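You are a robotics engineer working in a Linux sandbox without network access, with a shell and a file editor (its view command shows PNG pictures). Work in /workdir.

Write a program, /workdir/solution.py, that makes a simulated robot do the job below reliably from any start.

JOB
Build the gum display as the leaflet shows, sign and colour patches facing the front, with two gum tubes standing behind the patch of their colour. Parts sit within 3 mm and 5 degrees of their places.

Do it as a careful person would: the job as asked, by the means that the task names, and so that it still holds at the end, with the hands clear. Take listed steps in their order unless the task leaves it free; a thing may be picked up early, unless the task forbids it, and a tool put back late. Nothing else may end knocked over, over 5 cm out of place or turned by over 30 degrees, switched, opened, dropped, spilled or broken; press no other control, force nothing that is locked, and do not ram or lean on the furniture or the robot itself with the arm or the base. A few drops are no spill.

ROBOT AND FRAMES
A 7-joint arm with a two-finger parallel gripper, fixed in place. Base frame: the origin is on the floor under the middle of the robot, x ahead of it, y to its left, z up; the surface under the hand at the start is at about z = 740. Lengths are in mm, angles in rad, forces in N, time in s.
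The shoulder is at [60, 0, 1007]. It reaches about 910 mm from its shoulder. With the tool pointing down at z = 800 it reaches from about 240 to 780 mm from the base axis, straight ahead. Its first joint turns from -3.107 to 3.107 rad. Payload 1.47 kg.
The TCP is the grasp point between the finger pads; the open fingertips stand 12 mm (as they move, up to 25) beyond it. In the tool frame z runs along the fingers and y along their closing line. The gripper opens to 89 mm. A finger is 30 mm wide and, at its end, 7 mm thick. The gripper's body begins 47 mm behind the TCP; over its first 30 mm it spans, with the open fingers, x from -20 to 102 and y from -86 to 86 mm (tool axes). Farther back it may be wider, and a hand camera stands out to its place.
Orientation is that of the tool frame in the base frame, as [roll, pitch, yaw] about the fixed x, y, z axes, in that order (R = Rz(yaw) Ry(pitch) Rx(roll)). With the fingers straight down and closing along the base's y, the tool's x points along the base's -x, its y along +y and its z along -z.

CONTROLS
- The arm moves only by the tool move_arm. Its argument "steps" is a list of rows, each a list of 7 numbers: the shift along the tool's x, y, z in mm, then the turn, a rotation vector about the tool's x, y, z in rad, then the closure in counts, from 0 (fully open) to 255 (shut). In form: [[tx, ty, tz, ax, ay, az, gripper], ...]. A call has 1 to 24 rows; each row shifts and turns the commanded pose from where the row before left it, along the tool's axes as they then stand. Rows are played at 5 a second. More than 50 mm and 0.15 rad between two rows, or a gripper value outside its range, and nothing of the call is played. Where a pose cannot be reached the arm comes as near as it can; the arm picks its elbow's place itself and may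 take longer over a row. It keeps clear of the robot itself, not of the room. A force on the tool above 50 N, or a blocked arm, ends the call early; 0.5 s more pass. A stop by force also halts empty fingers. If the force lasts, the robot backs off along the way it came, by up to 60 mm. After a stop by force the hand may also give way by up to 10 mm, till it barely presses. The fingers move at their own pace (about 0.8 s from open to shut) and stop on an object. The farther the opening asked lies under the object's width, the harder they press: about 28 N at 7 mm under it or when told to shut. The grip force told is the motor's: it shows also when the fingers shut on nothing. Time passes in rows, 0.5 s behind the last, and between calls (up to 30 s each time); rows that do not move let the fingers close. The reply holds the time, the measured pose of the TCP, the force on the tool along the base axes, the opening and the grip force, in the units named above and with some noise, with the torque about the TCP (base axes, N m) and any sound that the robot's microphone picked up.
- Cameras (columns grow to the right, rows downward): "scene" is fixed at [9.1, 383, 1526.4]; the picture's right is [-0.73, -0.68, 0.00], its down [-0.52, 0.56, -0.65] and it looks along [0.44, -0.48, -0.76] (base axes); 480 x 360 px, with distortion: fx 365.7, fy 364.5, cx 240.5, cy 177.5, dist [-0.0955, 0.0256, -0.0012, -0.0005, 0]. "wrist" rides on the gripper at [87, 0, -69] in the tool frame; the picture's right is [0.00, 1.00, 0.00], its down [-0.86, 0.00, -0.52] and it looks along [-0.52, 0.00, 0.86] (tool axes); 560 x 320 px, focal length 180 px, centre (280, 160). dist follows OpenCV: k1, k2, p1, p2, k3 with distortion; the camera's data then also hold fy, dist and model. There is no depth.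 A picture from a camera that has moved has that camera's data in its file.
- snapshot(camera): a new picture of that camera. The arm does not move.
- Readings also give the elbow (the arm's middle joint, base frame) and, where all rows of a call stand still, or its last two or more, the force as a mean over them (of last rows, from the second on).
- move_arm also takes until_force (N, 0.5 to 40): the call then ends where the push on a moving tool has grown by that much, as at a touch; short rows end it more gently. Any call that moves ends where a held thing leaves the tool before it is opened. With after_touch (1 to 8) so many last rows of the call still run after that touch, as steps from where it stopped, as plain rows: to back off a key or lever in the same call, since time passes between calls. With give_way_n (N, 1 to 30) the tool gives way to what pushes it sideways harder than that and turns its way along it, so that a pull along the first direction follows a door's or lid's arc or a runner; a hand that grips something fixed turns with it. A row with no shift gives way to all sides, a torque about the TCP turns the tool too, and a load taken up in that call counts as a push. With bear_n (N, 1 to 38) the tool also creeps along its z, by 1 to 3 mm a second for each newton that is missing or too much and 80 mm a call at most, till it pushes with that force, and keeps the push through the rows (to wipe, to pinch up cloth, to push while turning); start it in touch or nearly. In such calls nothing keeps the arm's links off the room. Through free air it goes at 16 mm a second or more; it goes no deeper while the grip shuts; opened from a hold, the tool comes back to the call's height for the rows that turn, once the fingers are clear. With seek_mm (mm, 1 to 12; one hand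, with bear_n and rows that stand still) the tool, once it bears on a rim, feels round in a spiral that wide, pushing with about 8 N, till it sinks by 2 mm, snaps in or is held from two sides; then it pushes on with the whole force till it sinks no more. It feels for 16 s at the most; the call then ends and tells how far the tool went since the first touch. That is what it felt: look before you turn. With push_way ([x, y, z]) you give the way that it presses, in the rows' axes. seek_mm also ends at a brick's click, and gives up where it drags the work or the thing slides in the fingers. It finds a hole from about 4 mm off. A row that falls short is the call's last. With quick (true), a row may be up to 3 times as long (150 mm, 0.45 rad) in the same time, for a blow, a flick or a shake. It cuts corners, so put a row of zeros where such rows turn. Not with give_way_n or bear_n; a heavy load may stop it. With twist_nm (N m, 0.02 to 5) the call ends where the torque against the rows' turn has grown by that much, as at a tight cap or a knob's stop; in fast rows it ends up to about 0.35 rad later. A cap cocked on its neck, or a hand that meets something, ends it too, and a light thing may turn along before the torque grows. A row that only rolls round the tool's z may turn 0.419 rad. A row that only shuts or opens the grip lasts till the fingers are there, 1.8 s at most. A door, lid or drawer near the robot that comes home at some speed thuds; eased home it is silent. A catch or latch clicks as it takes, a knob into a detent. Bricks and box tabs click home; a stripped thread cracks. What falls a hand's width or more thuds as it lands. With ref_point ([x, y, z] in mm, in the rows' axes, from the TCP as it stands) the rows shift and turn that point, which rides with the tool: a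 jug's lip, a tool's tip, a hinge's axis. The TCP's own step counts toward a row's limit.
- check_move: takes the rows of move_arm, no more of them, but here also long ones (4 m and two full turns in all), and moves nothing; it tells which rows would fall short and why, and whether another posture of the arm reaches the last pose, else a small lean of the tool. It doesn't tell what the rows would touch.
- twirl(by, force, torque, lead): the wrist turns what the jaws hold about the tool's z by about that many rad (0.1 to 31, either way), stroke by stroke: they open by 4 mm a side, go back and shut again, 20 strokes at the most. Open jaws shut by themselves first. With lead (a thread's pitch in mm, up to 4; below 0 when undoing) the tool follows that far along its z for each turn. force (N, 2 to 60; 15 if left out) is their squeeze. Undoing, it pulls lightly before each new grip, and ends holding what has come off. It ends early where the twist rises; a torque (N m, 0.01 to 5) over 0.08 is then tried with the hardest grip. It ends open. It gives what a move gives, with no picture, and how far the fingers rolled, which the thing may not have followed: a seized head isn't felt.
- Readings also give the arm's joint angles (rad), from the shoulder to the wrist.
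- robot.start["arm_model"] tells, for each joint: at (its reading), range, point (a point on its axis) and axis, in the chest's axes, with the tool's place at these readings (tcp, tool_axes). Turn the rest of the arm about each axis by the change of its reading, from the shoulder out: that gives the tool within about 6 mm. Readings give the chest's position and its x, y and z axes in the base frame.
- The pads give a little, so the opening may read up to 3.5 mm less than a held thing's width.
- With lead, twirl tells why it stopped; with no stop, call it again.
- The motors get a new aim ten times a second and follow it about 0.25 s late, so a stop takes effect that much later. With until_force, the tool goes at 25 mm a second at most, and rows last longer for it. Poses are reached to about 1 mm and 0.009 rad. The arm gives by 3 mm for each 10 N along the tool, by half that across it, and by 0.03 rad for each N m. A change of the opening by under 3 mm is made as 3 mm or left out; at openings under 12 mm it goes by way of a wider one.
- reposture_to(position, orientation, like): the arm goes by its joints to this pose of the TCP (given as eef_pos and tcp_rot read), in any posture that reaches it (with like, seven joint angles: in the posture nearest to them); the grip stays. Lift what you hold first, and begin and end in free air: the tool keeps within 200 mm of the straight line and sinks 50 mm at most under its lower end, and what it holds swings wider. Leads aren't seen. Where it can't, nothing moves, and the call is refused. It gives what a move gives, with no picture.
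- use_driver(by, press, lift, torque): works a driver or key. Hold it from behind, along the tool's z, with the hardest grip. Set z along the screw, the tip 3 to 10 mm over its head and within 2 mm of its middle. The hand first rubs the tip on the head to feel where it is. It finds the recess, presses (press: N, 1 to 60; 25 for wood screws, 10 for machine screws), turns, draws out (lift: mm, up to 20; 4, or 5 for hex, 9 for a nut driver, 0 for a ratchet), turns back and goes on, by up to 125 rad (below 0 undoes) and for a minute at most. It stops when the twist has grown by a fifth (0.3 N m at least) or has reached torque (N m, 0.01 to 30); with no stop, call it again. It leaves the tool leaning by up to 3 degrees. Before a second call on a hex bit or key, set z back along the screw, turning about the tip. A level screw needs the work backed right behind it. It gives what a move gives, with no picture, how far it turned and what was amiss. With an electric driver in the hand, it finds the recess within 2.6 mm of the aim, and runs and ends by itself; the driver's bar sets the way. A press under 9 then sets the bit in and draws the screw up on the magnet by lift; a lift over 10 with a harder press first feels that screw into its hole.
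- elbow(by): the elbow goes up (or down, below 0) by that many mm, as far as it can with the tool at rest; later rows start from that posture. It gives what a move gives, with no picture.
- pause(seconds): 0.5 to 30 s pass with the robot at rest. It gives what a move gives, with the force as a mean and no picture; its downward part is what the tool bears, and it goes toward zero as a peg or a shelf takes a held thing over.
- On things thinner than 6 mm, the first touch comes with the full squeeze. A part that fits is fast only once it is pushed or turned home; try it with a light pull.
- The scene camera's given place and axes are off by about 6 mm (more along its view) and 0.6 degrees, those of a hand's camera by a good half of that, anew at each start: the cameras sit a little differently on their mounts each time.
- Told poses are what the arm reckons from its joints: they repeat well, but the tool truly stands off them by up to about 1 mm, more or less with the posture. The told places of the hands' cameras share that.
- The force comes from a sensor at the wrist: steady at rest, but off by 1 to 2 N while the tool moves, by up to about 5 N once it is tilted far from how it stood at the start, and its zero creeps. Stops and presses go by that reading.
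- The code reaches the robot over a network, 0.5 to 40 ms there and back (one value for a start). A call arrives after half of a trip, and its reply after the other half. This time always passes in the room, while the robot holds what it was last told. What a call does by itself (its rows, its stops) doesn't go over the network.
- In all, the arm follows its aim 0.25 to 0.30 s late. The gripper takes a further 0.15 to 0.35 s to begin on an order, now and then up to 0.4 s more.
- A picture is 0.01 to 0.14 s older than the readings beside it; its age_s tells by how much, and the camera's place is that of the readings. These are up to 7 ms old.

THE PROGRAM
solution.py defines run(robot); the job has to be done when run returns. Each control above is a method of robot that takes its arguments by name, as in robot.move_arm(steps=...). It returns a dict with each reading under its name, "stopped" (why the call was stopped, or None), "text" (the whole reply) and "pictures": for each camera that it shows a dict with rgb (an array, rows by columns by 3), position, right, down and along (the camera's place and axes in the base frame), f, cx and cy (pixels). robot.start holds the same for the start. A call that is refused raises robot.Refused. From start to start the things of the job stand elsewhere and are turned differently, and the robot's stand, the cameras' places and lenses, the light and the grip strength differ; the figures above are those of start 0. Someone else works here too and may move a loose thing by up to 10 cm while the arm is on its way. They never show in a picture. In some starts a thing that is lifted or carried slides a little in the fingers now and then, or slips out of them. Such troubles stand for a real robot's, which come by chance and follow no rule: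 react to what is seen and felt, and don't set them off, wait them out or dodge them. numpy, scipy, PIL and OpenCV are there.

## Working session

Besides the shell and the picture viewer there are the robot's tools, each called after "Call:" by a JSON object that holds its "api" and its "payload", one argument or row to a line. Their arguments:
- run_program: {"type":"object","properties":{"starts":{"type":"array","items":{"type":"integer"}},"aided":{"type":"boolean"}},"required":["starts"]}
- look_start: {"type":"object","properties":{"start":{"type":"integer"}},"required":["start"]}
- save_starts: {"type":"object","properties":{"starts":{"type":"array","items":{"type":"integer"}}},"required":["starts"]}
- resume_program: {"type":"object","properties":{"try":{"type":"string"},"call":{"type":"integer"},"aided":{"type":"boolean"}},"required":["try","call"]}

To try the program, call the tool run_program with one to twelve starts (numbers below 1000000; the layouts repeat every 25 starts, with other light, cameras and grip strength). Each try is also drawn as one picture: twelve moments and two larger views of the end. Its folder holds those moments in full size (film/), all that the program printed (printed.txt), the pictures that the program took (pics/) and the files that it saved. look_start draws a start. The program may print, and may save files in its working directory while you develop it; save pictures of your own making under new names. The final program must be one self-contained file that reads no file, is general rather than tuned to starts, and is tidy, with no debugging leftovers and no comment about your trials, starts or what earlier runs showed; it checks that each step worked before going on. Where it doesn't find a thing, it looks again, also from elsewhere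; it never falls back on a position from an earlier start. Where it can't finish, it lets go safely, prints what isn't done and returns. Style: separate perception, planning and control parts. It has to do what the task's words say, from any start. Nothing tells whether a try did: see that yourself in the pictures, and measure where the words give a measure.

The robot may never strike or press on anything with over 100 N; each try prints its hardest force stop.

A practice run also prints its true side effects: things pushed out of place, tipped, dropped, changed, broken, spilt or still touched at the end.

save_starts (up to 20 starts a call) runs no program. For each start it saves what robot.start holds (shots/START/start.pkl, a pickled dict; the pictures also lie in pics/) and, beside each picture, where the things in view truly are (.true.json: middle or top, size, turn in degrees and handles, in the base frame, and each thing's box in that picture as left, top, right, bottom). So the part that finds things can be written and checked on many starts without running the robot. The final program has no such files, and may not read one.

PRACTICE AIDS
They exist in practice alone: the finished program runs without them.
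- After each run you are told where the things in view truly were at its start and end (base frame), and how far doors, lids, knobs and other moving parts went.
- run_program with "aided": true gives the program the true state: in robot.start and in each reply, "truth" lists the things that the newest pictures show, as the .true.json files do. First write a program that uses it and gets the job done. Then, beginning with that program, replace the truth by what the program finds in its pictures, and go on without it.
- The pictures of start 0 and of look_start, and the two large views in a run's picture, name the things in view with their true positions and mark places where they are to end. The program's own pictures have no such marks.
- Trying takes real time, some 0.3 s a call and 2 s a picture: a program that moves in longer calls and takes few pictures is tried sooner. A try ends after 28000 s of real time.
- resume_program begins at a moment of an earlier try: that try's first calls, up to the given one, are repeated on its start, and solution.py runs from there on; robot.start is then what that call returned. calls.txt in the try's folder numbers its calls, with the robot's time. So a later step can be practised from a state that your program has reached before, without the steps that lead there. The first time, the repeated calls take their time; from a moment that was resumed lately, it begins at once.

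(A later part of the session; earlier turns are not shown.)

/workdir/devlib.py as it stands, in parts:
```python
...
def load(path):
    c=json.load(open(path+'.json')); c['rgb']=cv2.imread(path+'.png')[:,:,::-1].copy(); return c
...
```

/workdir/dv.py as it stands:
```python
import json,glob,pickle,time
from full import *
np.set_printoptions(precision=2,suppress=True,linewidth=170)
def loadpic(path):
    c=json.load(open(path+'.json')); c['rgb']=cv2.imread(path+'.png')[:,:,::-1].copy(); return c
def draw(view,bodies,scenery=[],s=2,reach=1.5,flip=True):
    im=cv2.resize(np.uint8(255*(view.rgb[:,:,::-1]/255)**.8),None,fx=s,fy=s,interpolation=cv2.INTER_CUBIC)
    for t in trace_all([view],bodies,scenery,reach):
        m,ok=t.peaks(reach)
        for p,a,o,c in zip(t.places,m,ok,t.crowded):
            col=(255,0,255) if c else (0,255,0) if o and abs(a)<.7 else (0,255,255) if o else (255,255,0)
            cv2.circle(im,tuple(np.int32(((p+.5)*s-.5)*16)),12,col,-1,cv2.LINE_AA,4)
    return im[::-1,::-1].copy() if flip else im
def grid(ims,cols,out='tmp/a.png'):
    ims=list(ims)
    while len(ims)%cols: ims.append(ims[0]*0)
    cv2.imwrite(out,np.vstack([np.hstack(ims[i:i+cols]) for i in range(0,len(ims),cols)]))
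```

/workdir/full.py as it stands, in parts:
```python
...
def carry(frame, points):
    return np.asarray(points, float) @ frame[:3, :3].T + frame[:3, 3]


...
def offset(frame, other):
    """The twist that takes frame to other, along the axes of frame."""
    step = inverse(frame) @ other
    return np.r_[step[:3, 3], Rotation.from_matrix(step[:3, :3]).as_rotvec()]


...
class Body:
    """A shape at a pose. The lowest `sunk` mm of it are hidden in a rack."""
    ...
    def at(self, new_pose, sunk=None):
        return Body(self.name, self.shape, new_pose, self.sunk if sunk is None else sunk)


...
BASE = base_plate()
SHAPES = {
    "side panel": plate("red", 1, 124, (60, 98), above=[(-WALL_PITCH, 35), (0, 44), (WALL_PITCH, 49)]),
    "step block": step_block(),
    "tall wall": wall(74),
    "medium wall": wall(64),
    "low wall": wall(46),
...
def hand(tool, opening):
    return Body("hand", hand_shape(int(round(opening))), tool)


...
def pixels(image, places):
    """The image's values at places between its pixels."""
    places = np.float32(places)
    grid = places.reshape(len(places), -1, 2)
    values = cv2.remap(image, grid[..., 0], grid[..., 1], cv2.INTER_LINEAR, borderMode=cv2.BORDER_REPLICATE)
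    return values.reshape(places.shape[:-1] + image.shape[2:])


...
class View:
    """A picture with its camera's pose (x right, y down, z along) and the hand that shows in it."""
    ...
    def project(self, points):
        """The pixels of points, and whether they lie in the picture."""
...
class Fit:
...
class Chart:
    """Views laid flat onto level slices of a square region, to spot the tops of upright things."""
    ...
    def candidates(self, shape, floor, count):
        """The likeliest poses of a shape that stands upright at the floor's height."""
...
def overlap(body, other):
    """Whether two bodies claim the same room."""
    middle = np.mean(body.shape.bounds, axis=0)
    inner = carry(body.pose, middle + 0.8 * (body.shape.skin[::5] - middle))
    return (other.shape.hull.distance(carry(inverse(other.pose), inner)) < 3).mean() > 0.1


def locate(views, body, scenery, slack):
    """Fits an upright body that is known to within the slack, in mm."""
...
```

Call:
{"api": "run_program", "payload": {
  "starts": [0,19,16,4]
}}

```text
start 0: the program ran to its end; ended at 51 s after 48 calls; force stops 0; side effects: none; picture: runs/012_start0/film.png
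truly, at the start (base frame, mm): side panel middle [482.0, -235.0, 802.0], turned -90.0 degrees; side panel middle [482.0, -349.0, 802.0], turned -90.0 degrees; step block middle [462.0, 184.0, 763.0], turned -90.0 degrees; low wall middle [280.0, 157.0, 776.0], turned -90.0 degrees; medium wall middle [356.0, 157.0, 785.0], turned -90.0 degrees; tall wall middle [318.0, 157.0, 790.0], turned -90.0 degrees; lane divider middle [482.0, -197.0, 777.0], turned -90.0 degrees; lane divider middle [482.0, -273.0, 777.0], turned -90.0 degrees; lane divider middle [482.0, -311.0, 777.0], turned -90.0 degrees; sign post middle [540.0, 225.0, 820.0], turned -90.0 degrees; sign post middle [540.0, 145.0, 820.0], turned -90.0 degrees; header sign middle [394.0, 157.0, 789.0], turned -90.0 degrees; teal gum tube middle [358.0, -198.0, 787.0], turned -55.0 degrees; teal gum tube middle [290.0, -266.0, 787.0], turned -106.0 degrees; orange gum tube middle [358.0, -334.0, 787.0], turned -21.0 degrees; orange gum tube middle [298.0, -112.0, 787.0], turned -33.0 degrees
truly, at the end (base frame, mm): side panel middle [482.0, -235.0, 802.0], turned -90.0 degrees; side panel middle [482.0, -349.0, 802.0], turned -90.0 degrees; step block middle [462.0, 184.0, 763.0], turned -90.0 degrees; low wall middle [280.0, 157.0, 776.0], turned -90.0 degrees; medium wall middle [356.0, 157.0, 785.0], turned -90.0 degrees; tall wall middle [318.0, 157.0, 790.0], turned -90.0 degrees; lane divider middle [482.0, -197.0, 777.0], turned -90.0 degrees; lane divider middle [482.0, -273.0, 777.0], turned -90.0 degrees; lane divider middle [482.0, -311.0, 777.0], turned -90.0 degrees; sign post middle [540.0, 225.0, 820.0], turned -90.0 degrees; sign post middle [540.0, 145.0, 820.0], turned -90.0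 degrees; header sign middle [394.0, 157.0, 789.0], turned -90.0 degrees; teal gum tube middle [358.0, -198.0, 787.0], turned -55.0 degrees; teal gum tube middle [290.0, -266.0, 787.0], turned -106.0 degrees; orange gum tube middle [358.0, -334.0, 787.0], turned -21.0 degrees; orange gum tube middle [298.0, -112.0, 787.0], turned -33.0 degrees
look [500.5 -45.  769. ] [174.86  22.92] [-0.058, -0.41, -0.044, 2.293, -0.014, 0.866, -0.003] -0.0
[(np.float64(0.9940476190476191), 167), (np.float64(0.9166666666666666), 154)]
look [502.98 -45.83 772.93] [180.16  22.92] [-0.005, -0.293, -0.12, 2.663, 0.049, 0.375, -0.173] -0.1
0.98 0.98 243 [ 0.57  0.12 -0.08  1.75  6.46 -0.04] [0.07 0.12 0.09 2.32 2.28 0.66]
look [502.98 -45.83 772.93] [90.16 22.92] [-0.417, -0.01, 0.531, 2.213, -0.464, 1.03, 1.941] 1.51
0.99 0.99 270 [ 1.62  2.89 -0.48  3.65  1.44 -0.35] [0.08 0.09 0.1  1.99 2.41 0.63]
look [502.98 -45.83 772.93] [90.16  0.  ] [-0.552, -0.023, 0.332, 2.162, 0.01, 1.002, 1.34] 1.38
0.86 0.86 226 [ 1.41  2.14  0.03  4.11 -0.05  2.02] [0.09 0.06 0.13 1.15 2.78 0.8 ]
look [502.98 -45.83 772.93] [180.16   0.  ] [-0.476, 0.131, 0.4, 1.991, -0.063, 1.031, -0.052] -0.09
0.96 0.96 229 [ 0.97  0.56  0.21 -1.04  4.58  1.01] [0.07 0.12 0.1  2.53 1.4  0.9 ]
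look [502.98 -45.83 772.93] [270.16   0.  ] [-0.435, -0.054, 0.443, 2.196, 0.026, 0.997, -1.578] -1.56
0.98 0.98 259 [ 2.94  0.79  0.   -6.22 -0.01 -0.83] [0.09 0.05 0.13 1.15 2.9  0.77]
look [502.98 -45.83 772.93] [270.16  22.92] [-0.576, 0.072, 0.264, 2.108, 0.401, 1.129, -2.091] -1.7
1.0 1.0 272 [ 2.62 -0.62 -0.34 -6.89 -2.68 -0.96] [0.08 0.09 0.1  1.98 2.49 0.62]
calibration [-0.38 -0.63  1.84  5.35 -1.15  0.47] rms 0.47
display [495.05 -44.63 770.43] 0.11 [-0.31 -0.27]
move error [ 0.81  0.02  1.03 -2.81 -1.   -1.84]
look [ 495.6  -314.62  800.51] [180.11  22.92] [-0.759, 0.002, 0.033, 2.162, 0.398, 0.716, -0.995] -0.59
look [ 495.24 -134.62  800.46] [180.11  22.92] [-0.593, -0.33, 0.232, 2.515, 0.372, 0.607, -0.632] -0.28
move error [ 0.5  -0.38 -1.39  1.59  6.    0.01]
look [494.88  45.38 800.41] [180.11  22.92] [-0.475, -0.492, 0.592, 2.594, 0.403, 0.592, -0.182] 0.09
look [494.52 225.38 800.36] [180.11  22.92] [-0.572, -0.419, 1.087, 2.386, 0.286, 0.618, 0.337] 0.44
look [324.52 225.04 800.42] [180.11  22.92] [0.166, -0.878, 0.702, 2.744, 0.339, 0.846, 0.553] 0.63
look [324.88  45.04 800.46] [180.11  22.92] [0.077, -1.288, 0.171, 3.019, 0.119, 1.009, 0.112] 0.14
look [ 325.24 -134.96  800.51] [180.11  22.92] [-0.262, -1.073, -0.396, 2.918, -0.192, 0.909, -0.431] -0.42
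look [ 325.6  -314.96  800.56] [180.11  22.92] [-0.096, -0.592, -0.897, 2.512, -0.182, 0.787, -0.846] -0.8

start 19: the program ran to its end; ended at 50 s after 48 calls; force stops 0; side effects: none; picture: runs/012_start19/film.png
truly, at the start (base frame, mm): side panel middle [719.0, 175.0, 802.0], turned -45.0 degrees; side panel middle [800.0, 94.0, 802.0], turned -45.0 degrees; step block middle [409.0, 457.0, 763.0], turned -45.0 degrees; low wall middle [299.0, 309.0, 776.0], turned -45.0 degrees; medium wall middle [353.0, 363.0, 785.0], turned -45.0 degrees; tall wall middle [326.0, 336.0, 790.0], turned -45.0 degrees; lane divider middle [692.0, 202.0, 777.0], turned -45.0 degrees; lane divider middle [746.0, 148.0, 777.0], turned -45.0 degrees; lane divider middle [773.0, 121.0, 777.0], turned -45.0 degrees; sign post middle [435.0, 541.0, 820.0], turned -45.0 degrees; sign post middle [491.0, 484.0, 820.0], turned -45.0 degrees; header sign middle [380.0, 390.0, 789.0], turned -45.0 degrees; teal gum tube middle [605.0, 113.0, 787.0], turned -10.0 degrees; teal gum tube middle [605.0, 17.0, 787.0], turned -61.0 degrees; orange gum tube middle [708.0, 36.0, 787.0], turned 34.0 degrees; orange gum tube middle [509.0, 113.0, 787.0], turned -95.0 degrees
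truly, at the end (base frame, mm): side panel middle [719.0, 175.0, 802.0], turned -45.0 degrees; side panel middle [800.0, 94.0, 802.0], turned -45.0 degrees; step block middle [409.0, 457.0, 763.0], turned -45.0 degrees; low wall middle [299.0, 309.0, 776.0], turned -45.0 degrees; medium wall middle [353.0, 363.0, 785.0], turned -45.0 degrees; tall wall middle [326.0, 336.0, 790.0], turned -45.0 degrees; lane divider middle [692.0, 202.0, 777.0], turned -45.0 degrees; lane divider middle [746.0, 148.0, 777.0], turned -45.0 degrees; lane divider middle [773.0, 121.0, 777.0], turned -45.0 degrees; sign post middle [435.0, 541.0, 820.0], turned -45.0 degrees; sign post middle [491.0, 484.0, 820.0], turned -45.0 degrees; header sign middle [380.0, 390.0, 789.0], turned -45.0 degrees; teal gum tube middle [605.0, 113.0, 787.0], turned -10.0 degrees; teal gum tube middle [605.0, 17.0, 787.0], turned -61.0 degrees; orange gum tube middle [708.0, 36.0, 787.0], turned 34.0 degrees; orange gum tube middle [509.0, 113.0, 787.0], turned -95.0 degrees
look [591.86 306.77 769.  ] [207.4   22.92] [-1.67, -0.333, 2.046, 1.67, 0.377, 0.934, -0.19] 0.0
[(np.float64(0.9761904761904762), 164), (np.float64(0.9107142857142857), 153)]
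look [600.28 327.02 777.74] [225.14  22.92] [-1.888, -0.421, 2.332, 1.916, 0.705, 0.632, -0.752] -0.3
0.89 0.9 217 [ 0.63 -0.57 -0.69 -4.95  9.42 -0.94] [0.08 0.13 0.1  2.57 2.43 0.72]
look [600.28 327.02 777.74] [135.14  22.92] [-1.63, -0.99, 1.868, 1.45, 0.586, 1.189, 1.094] 1.31
0.98 0.97 263 [ 0.05 -1.48 -1.24  5.86 -2.17  0.21] [0.09 0.1  0.1  2.14 2.53 0.66]
look [600.28 327.02 777.74] [135.14   0.  ] [-2.096, -0.915, 2.075, 1.157, 0.77, 1.464, 0.894] 1.21
0.87 0.84 221 [ -0.19  -3.24  -1.78   2.51 -12.01  -1.95] [0.1  0.05 0.13 1.22 3.24 0.81]
look [600.28 327.02 777.74] [225.14   0.  ] [-2.246, -0.984, 2.337, 0.824, 0.639, 1.522, -0.445] -0.27
0.97 0.97 224 [ 2.24 -0.25 -1.94 -0.26  5.08 -2.79] [0.07 0.14 0.11 2.97 1.56 1.03]
look [600.28 327.02 777.74] [315.14   0.  ] [-2.079, -0.627, 2.519, 1.367, 0.363, 1.265, -1.932] -1.78
0.8 0.8 212 [-0.34  2.07 -1.68 -2.29 -8.34 -1.02] [0.11 0.05 0.13 1.3  3.46 0.8 ]
look [600.28 327.02 777.74] [315.14  22.92] [-2.47, -0.833, 2.599, 1.04, 0.73, 1.59, -2.187] -1.88
0.89 0.88 241 [-0.16 -0.16 -0.87 -6.16  3.9  -1.45] [0.09 0.1  0.11 2.1  2.71 0.66]
calibration [-0.12  1.03  5.35  4.61  1.02  1.09] rms 0.62
display [593.61 319.32 771.38] 45.02 [-0.38 -0.23]
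look [784.59 128.48 801.44] [225.02  22.92] [-2.557, -0.848, 2.272, 1.15, 0.981, 1.19, -1.084] -0.63
look [657.27 255.72 801.4 ] [225.02  22.92] [-1.965, -0.517, 2.145, 1.724, 0.81, 0.888, -0.916] -0.42
move error [ 0.48 -0.82 -0.9   2.04  2.   -3.43]
look [529.95 382.96 801.36] [225.02  22.92] [-1.4, -0.37, 1.979, 1.963, 0.614, 0.698, -0.522] -0.16
look [402.63 510.19 801.31] [225.02  22.92] [-1.052, -0.456, 1.937, 1.93, 0.545, 0.691, -0.143] 0.12
look [282.46 389.95 801.38] [225.02  22.92] [0.098, -0.609, 0.962, 2.505, 0.623, 0.691, -0.148] 0.17
look [409.78 262.71 801.42] [225.02  22.92] [0.016, -0.48, 0.586, 2.559, 0.559, 0.658, -0.579] -0.22
look [537.1  135.47 801.46] [225.02  22.92] [-0.147, -0.164, 0.333, 2.327, 0.443, 0.681, -0.904] -0.55
move error [-1.06 -0.19  0.68  0.32  1.    3.02]
look [664.42   8.23 801.5 ] [225.02  22.92] [-0.269, 0.244, 0.194, 1.841, 0.351, 0.827, -1.084] -0.79

start 16: the program ran to its end; ended at 46 s after 46 calls; force stops 0; side effects: none; picture: runs/012_start16/film.png
truly, at the start (base frame, mm): side panel middle [482.0, -335.0, 802.0], turned -90.0 degrees; side panel middle [482.0, -449.0, 802.0], turned -90.0 degrees; step block middle [435.0, 82.0, 763.0], turned 93.0 degrees; low wall middle [280.0, 57.0, 776.0], turned -90.0 degrees; medium wall middle [356.0, 57.0, 785.0], turned -90.0 degrees; tall wall middle [318.0, 57.0, 790.0], turned -90.0 degrees; lane divider middle [482.0, -297.0, 777.0], turned -90.0 degrees; lane divider middle [482.0, -373.0, 777.0], turned -90.0 degrees; lane divider middle [482.0, -411.0, 777.0], turned -90.0 degrees; sign post middle [540.0, 125.0, 820.0], turned -90.0 degrees; sign post middle [540.0, 45.0, 820.0], turned -90.0 degrees; header sign middle [394.0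, 57.0, 789.0], turned -90.0 degrees; teal gum tube middle [358.0, -298.0, 787.0], turned -55.0 degrees; teal gum tube middle [290.0, -366.0, 787.0], turned -106.0 degrees; orange gum tube middle [358.0, -434.0, 787.0], turned -21.0 degrees; orange gum tube middle [298.0, -216.0, 787.0], turned 124.0 degrees
truly, at the end (base frame, mm): side panel middle [482.0, -335.0, 802.0], turned -90.0 degrees; side panel middle [482.0, -449.0, 802.0], turned -90.0 degrees; step block middle [435.0, 82.0, 763.0], turned 93.0 degrees; low wall middle [280.0, 57.0, 776.0], turned -90.0 degrees; medium wall middle [356.0, 57.0, 785.0], turned -90.0 degrees; tall wall middle [318.0, 57.0, 790.0], turned -90.0 degrees; lane divider middle [482.0, -297.0, 777.0], turned -90.0 degrees; lane divider middle [482.0, -373.0, 777.0], turned -90.0 degrees; lane divider middle [482.0, -411.0, 777.0], turned -90.0 degrees; sign post middle [540.0, 125.0, 820.0], turned -90.0 degrees; sign post middle [540.0, 45.0, 820.0], turned -90.0 degrees; header sign middle [394.0, 57.0, 789.0], turned -90.0 degrees; teal gum tube middle [358.0, -298.0, 787.0], turned -55.0 degrees; teal gum tube middle [290.0, -366.0, 787.0], turned -106.0 degrees; orange gum tube middle [358.0, -434.0, 787.0], turned -21.0 degrees; orange gum tube middle [298.0, -216.0, 787.0], turned 124.0 degrees
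look [ 500.5 -140.   769. ] [164.37  22.92] [-0.288, -0.339, -0.021, 2.236, 0.01, 0.845, -0.045] 0.0
[(np.float64(0.9580838323353293), 160), (np.float64(0.9041916167664671), 151)]
look [ 504.52 -149.79  768.12] [179.87  22.92] [-0.15, -0.183, -0.211, 2.56, 0.26, 0.394, -0.59] -0.3
0.8 0.8 194 [ 1.73  0.28 -0.95 -3.38  8.07  0.91] [0.08 0.14 0.1  2.66 2.61 0.77]
look [ 504.52 -149.79  768.12] [89.87 22.92] [-0.482, 0.01, 0.349, 2.222, -0.51, 0.922, 1.756] 1.31
0.79 0.81 220 [-3.93  2.61 -1.44  0.9  -3.68  0.23] [0.09 0.12 0.11 2.35 2.8  0.75]
look [ 504.52 -149.79  768.12] [89.87  0.  ] [-0.635, 0.105, 0.215, 2.032, -0.03, 1.009, 1.164] 1.19
0.81 0.81 210 [ -4.27   4.11  -1.72  -3.39 -14.82  -0.03] [0.11 0.06 0.14 1.26 3.38 0.87]
look [ 504.52 -149.79  768.12] [179.87   0.  ] [-0.684, 0.218, 0.424, 1.904, -0.106, 1.04, -0.215] -0.26
0.87 0.88 207 [-0.    0.46 -1.38  0.1   3.06 -2.94] [0.07 0.14 0.12 3.01 1.58 1.07]
look [ 504.52 -149.79  768.12] [269.87   0.  ] [-0.717, -0.007, 0.506, 2.162, 0.0, 0.988, -1.775] -1.76
0.8 0.8 213 [  3.77   4.52  -1.48   2.16 -11.82   2.27] [0.12 0.06 0.14 1.36 3.76 0.85]
look [ 504.52 -149.79  768.12] [269.87  22.92] [-0.869, 0.22, 0.382, 1.941, 0.288, 1.203, -2.183] -1.89
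0.84 0.85 232 [ 3.94  5.99 -1.03 -2.21  3.75  0.03] [0.09 0.1  0.1  2.18 2.56 0.68]
calibration [-4.05  2.21 -3.03  0.6   0.43 -0.25] rms 0.76
display [ 494.44 -145.48  770.29] -0.09 [-0.64 -0.48]
look [ 494.03 -415.47  800.42] [179.91  22.92] [-1.004, 0.255, 0.145, 1.85, 0.368, 0.813, -1.091] -0.72
look [ 494.31 -235.47  800.33] [179.91  22.92] [-0.836, -0.143, 0.251, 2.339, 0.426, 0.646, -0.885] -0.46
look [494.6  -55.47 800.24] [179.91  22.92] [-0.682, -0.433, 0.522, 2.574, 0.497, 0.6, -0.524] -0.12
look [494.88 124.53 800.16] [179.91  22.92] [-0.627, -0.531, 0.929, 2.52, 0.531, 0.621, -0.07] 0.25
look [324.88 124.8  800.27] [179.91  22.92] [0.019, -1.176, 0.559, 2.927, 0.463, 0.967, 0.162] 0.37
look [324.6  -55.2  800.35] [179.91  22.92] [-0.304, -1.211, -0.021, 3.012, 0.126, 0.965, -0.365] -0.18
look [ 324.31 -235.2   800.44] [179.91  22.92] [-0.401, -0.689, -0.501, 2.717, -0.023, 0.778, -0.829] -0.65
look [ 324.03 -415.2   800.53] [179.91  22.92] [-0.103, -0.063, -1.049, 2.178, 0.407, 0.871, -1.4] -0.93

start 4: the program ran to its end; ended at 49 s after 46 calls; force stops 0; side effects: none; picture: runs/012_start4/film.png
truly, at the start (base frame, mm): side panel middle [613.0, 210.0, 802.0], turned -45.0 degrees; side panel middle [694.0, 130.0, 802.0], turned -45.0 degrees; step block middle [303.0, 472.0, 763.0], turned 132.0 degrees; low wall middle [193.0, 344.0, 776.0], turned -45.0 degrees; medium wall middle [247.0, 398.0, 785.0], turned -45.0 degrees; tall wall middle [220.0, 371.0, 790.0], turned -45.0 degrees; lane divider middle [586.0, 237.0, 777.0], turned -45.0 degrees; lane divider middle [640.0, 183.0, 777.0], turned -45.0 degrees; lane divider middle [667.0, 156.0, 777.0], turned -45.0 degrees; sign post middle [329.0, 576.0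, 820.0], turned -45.0 degrees; sign post middle [385.0, 520.0, 820.0], turned -45.0 degrees; header sign middle [274.0, 425.0, 789.0], turned -45.0 degrees; teal gum tube middle [499.0, 149.0, 787.0], turned -10.0 degrees; teal gum tube middle [499.0, 52.0, 787.0], turned -61.0 degrees; orange gum tube middle [595.0, 52.0, 787.0], turned 24.0 degrees; orange gum tube middle [403.0, 149.0, 787.0], turned -95.0 degrees
truly, at the end (base frame, mm): side panel middle [613.0, 210.0, 802.0], turned -45.0 degrees; side panel middle [694.0, 130.0, 802.0], turned -45.0 degrees; step block middle [303.0, 472.0, 763.0], turned 132.0 degrees; low wall middle [193.0, 344.0, 776.0], turned -45.0 degrees; medium wall middle [247.0, 398.0, 785.0], turned -45.0 degrees; tall wall middle [220.0, 371.0, 790.0], turned -45.0 degrees; lane divider middle [586.0, 237.0, 777.0], turned -45.0 degrees; lane divider middle [640.0, 183.0, 777.0], turned -45.0 degrees; lane divider middle [667.0, 156.0, 777.0], turned -45.0 degrees; sign post middle [329.0, 576.0, 820.0], turned -45.0 degrees; sign post middle [385.0, 520.0, 820.0], turned -45.0 degrees; header sign middle [274.0, 425.0, 789.0], turned -45.0 degrees; teal gum tube middle [499.0, 149.0, 787.0], turned -10.0 degrees; teal gum tube middle [499.0, 52.0, 787.0], turned -61.0 degrees; orange gum tube middle [595.0, 52.0, 787.0], turned 24.0 degrees; orange gum tube middle [403.0, 149.0, 787.0], turned -95.0 degrees
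look [476.86 346.77 769.  ] [216.02  22.92] [-0.572, -0.192, 1.194, 1.958, 0.225, 0.866, -0.091] 0.0
[(np.float64(0.9881656804733728), 167), (np.float64(0.9112426035502958), 154)]
look [492.45 357.42 773.44] [224.98  22.92] [-0.468, 0.227, 1.154, 2.238, -0.36, 0.436, 0.147] -0.16
0.96 0.96 237 [ 0.55 -0.1  -0.47 -1.38 -0.13 -1.92] [0.08 0.12 0.1  2.45 2.34 0.7 ]
look [492.45 357.42 773.44] [134.98  22.92] [0.316, 0.438, 0.66, 1.712, -0.702, 1.236, 2.016] 1.44
0.91 0.93 252 [ 2.42  4.22 -0.49  5.39  8.14 -0.92] [0.09 0.09 0.11 2.02 2.71 0.65]
look [492.45 357.42 773.44] [134.98   0.  ] [-0.03, 0.463, 0.761, 1.662, -0.34, 1.154, 1.604] 1.33
0.89 0.89 231 [ 2.32  3.45  0.59  0.72 -0.07  1.87] [0.1  0.06 0.14 1.18 3.18 0.82]
look [492.45 357.42 773.44] [224.98   0.  ] [0.042, 0.745, 0.979, 1.389, -0.614, 1.33, 0.255] -0.14
0.97 0.97 225 [ 1.02 -0.22  0.81  1.88  2.03 -1.36] [0.07 0.13 0.11 2.73 1.49 1.  ]
look [492.45 357.42 773.44] [314.98   0.  ] [-0.202, 0.777, 1.34, 1.676, -0.777, 1.332, -1.079] -1.64
0.95 0.95 250 [ 4.76 -1.08  0.57  0.35 -9.39  0.83] [0.1  0.06 0.13 1.23 3.08 0.77]
look [492.45 357.42 773.44] [314.98  22.92] [-0.436, 1.021, 1.424, 1.609, -0.628, 1.316, -1.346] -1.75
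1.0 1.0 273 [ 4.78 -2.26 -0.32  0.56 -2.61 -1.21] [0.08 0.09 0.11 1.99 2.48 0.64]
calibration [-0.33 -2.97  1.04  1.53 -3.44 -0.09] rms 0.48
display [487.08 353.68 771.47] 44.9 [-0.35  0.53]
look [677.68 162.42 801.33] [224.9   22.92] [-0.813, 0.66, 1.22, 1.768, -0.564, 0.81, -0.236] -0.56
look [550.62 289.92 801.42] [224.9   22.92] [-0.906, 0.394, 1.48, 2.121, -0.48, 0.635, 0.051] -0.31
look [423.57 417.43 801.51] [224.9   22.92] [-0.768, 0.171, 1.653, 2.208, -0.367, 0.574, 0.346] -0.01
look [296.52 544.93 801.61] [224.9   22.92] [0.166, 0.297, 1.124, 1.991, -0.661, 0.747, 0.878] 0.3
look [176.1  424.94 801.67] [224.9   22.92] [0.48, -0.562, 0.89, 2.524, 0.347, 0.668, 0.339] 0.41
look [303.15 297.43 801.57] [224.9   22.92] [0.51, -0.682, 0.405, 2.747, 0.353, 0.658, -0.143] -0.01
look [430.2  169.93 801.48] [224.9   22.92] [0.361, -0.503, -0.01, 2.656, 0.269, 0.639, -0.62] -0.43
look [557.25  42.42 801.39] [224.9   22.92] [0.304, -0.119, -0.332, 2.279, 0.377, 0.73, -1.068] -0.73
```

```bash
cd /workdir; export OMP_NUM_THREADS=1 OPENBLAS_NUM_THREADS=1
cat >> dv.py <<'E'
def load_survey(d):
    L,display,mount,S=pickle.load(open(d+'/survey.pkl','rb'))
    V=[View(dict(rgb=rgb,f=f,cx=280,cy=160),pl,hand(t,88.8)) for rgb,f,pl,t in L]
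    ring=carry(display,[(x,y,-20) for x in (-95,-85,110,120) for y in range(-100,101,10)])
    g=np.median(np.vstack([pixels(v.rgb,p[i]) for v in V[:6] for p,i in [v.project(ring)] if i.any()]),axis=0)
    for v in V: v.grey=g
    return V,display,mount,g
E
cat > t_survey.py <<'E'
from dv import *
import sys
for d in sys.argv[1:]:
    V,display,mount,g=load_survey(d);print(d,g)
    chart=Chart(V[6:],display[:3,3],420);known=[Body('base',BASE,display,-5)]
    for name,n in (('sign post',2),('side panel',2),('teal gum tube',2),('orange gum tube',2),('purple gum tube',2),('white gum tube',2),('tall wall',1),('medium wall',1),('low wall',1),('header sign',1),('lane divider',3),('step block',1)):
        racked=not('tube' in name or 'block' in name);floor=display[2,3]-(17 if racked else 21)
        t=time.time();C=chart.candidates(SHAPES[name],floor,2*n+3);t1=time.time()-t;res=[]
        for c in C:
            b=Body(name,SHAPES[name],c,(18 if 'post' in name else 12) if racked else 1)
            vs=sorted(V,key=lambda v:np.linalg.norm(v.eye-b.position))[:5]
            if any(overlap(b,k) for k in known): res.append((0,b,Fit(c,-1,0,0)));continue
            f=locate(vs,b,known,4);res.append((f.support,b.at(f.pose),f))
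        print(name,'%.1f %.1f s'%(t1,time.time()-t))
        for s,b,f in res:
            o=offset(display,b.pose);print('    ',o[:3],'%.1f'%np.degrees(o[5]),'%.2f'%f.support,f.count)
        k=0
        for s,b,f in sorted(res,key=lambda r:-r[0]):
            if k<n and not any(overlap(b,o) for o in known): known.append(b);k+=1
grid([draw(v,known,s=1) for v in V[6:]],3)
E
python3 t_survey.py runs/012_start16
```

```text
runs/012_start16 [106.92 107.08 101.46]
sign post 0.3 0.5 s
     [ 45.8  190.2  -17.52] -0.8 0.61 118
     [ 45.79 190.31 -17.31] 179.1 0.60 122
     [ 45.56 269.97 -17.53] -2.0 0.65 51
     [ 45.47 270.   -17.56] 178.2 0.65 51
     [ 45.86 210.52 -16.38] 3.9 0.46 42
     [ 45.78 215.47 -17.68] -173.0 0.44 41
     [  14.79 -211.87  -17.28] 87.9 0.14 13
side panel 1.6 1.9 s
     [ -12.8  -190.44  -17.  ] 0.3 0.69 180
     [ -12.86 -304.1   -17.74] 0.2 0.78 145
     [ -28.63 -186.27  -18.02] 0.1 0.39 93
     [ -24.48 -303.91  -20.98] -0.0 0.44 76
     [   3.68 -304.85  -18.71] 0.2 0.35 59
     [ -12.64 -304.4   -16.3 ] 174.9 0.39 65
     [ 41.59 236.57 -16.86] -89.3 -1.00 0
teal gum tube 0.3 0.4 s
     [-138.2  -153.72  -24.54] 0.1 0.56 72
     [-205.32 -219.41  -22.41] 0.1 0.54 20
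     [-192.02 -193.2   -21.28] 0.1 0.03 2
orange gum tube 0.3 0.5 s
     [-135.84 -290.3   -22.64] 0.1 0.62 23
     [-198.51  -70.62  -24.49] 0.1 0.47 85
     [-160.1   288.17  -20.96] 0.1 0.39 12
     [  69.54 -308.17  -18.95] 0.1 0.20 10
     [  71.95 -342.79  -21.91] 0.1 0.24 15
     [-117.9   288.72  -19.84] 0.1 0.16 8
     [ -53.07 -349.24  -17.25] 0.1 0.16 20
purple gum tube 0.3 0.4 s
     [-137.13 -221.8   -22.63] 0.1 0.69 20
     [-203.78 -290.33  -20.21] 0.1 0.38 15
     [-200.44 -262.99  -20.04] 0.1 0.09 3
     [-131.89 -189.89  -21.18] 0.1 0.04 2
white gum tube 0.3 0.5 s
     [-137.04  -84.97  -23.15] 0.1 0.76 119
     [-204.65 -153.47  -23.07] 0.1 0.78 108
     [-204.03 -288.31  -21.27] 0.1 -1.00 0
     [-204.14 -220.31  -21.24] 0.1 -1.00 0
     [ 120.87 -330.13  -21.81] 0.1 0.22 19
     [-241.63  -66.13  -21.51] 0.1 0.10 17
     [ 120.56 -395.28  -21.32] 0.1 0.16 16
tall wall 0.4 0.9 s
     [-177.5   202.81  -18.36] -0.0 0.73 273
     [-177.51  202.8   -18.37] 180.0 0.73 273
     [-138.48  202.81  -20.38] -0.0 0.50 178
     [-176.86  192.97  -18.12] 180.0 0.50 195
     [-177.07  154.93  -18.44] -179.8 0.39 149
medium wall 0.3 0.7 s
     [-138.44  202.58  -17.77] 179.9 0.59 213
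     [-138.45  202.53  -17.75] -0.1 0.60 216
     [-182.31  200.72  -17.02] 0.1 -1.00 0
     [-178.23  200.73  -17.02] 179.6 -1.00 0
     [-137.83  153.68  -16.56] 179.8 0.34 137
low wall 0.4 0.6 s
     [-144.31  202.78  -16.99] 0.1 -1.00 0
     [-214.5   202.51  -17.67] -0.2 0.52 142
     [-214.53  202.4   -17.72] 179.8 0.52 143
     [-142.23  202.78  -16.99] 179.6 -1.00 0
     [-142.33  216.78  -16.99] 0.1 -1.00 0
header sign 1.8 2.1 s
     [-99.85 202.28 -16.  ] -0.0 0.58 187
     [-99.75 202.24 -16.06] 180.0 0.57 186
     [-99.46 185.01 -16.31] -0.1 0.45 152
     [-99.79 206.84 -15.5 ] -0.0 0.52 166
     [-99.44 186.5  -16.31] 179.9 0.48 161
lane divider 1.1 1.7 s
     [ -13.22 -152.2   -17.73] -0.2 0.87 238
     [ -12.98 -265.88  -16.98] -0.0 0.66 98
     [  -1.8  -265.85  -15.  ] 0.1 0.62 88
     [ -22.39 -152.17  -19.5 ] -0.2 0.77 208
     [  -1.44 -152.26  -15.56] -0.3 0.74 209
     [ -28.8  -265.91  -20.22] -0.1 0.55 85
     [ -12.92 -265.86  -16.48] -179.4 0.60 92
     [  10.98 -265.85  -13.47] 0.0 0.65 91
     [ -13.18 -227.85  -17.26] 0.0 0.66 82
step block 0.3 0.7 s
     [-59.91 226.34 -21.67] 3.3 0.78 302
     [-58.51 202.23 -21.68] 3.3 0.55 229
     [-60.4  234.49 -21.64] 3.3 0.61 226
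     [-57.74 188.98 -21.66] 3.3 0.53 221
     [-326.94  136.07  -20.08] 0.3 0.22 59
```

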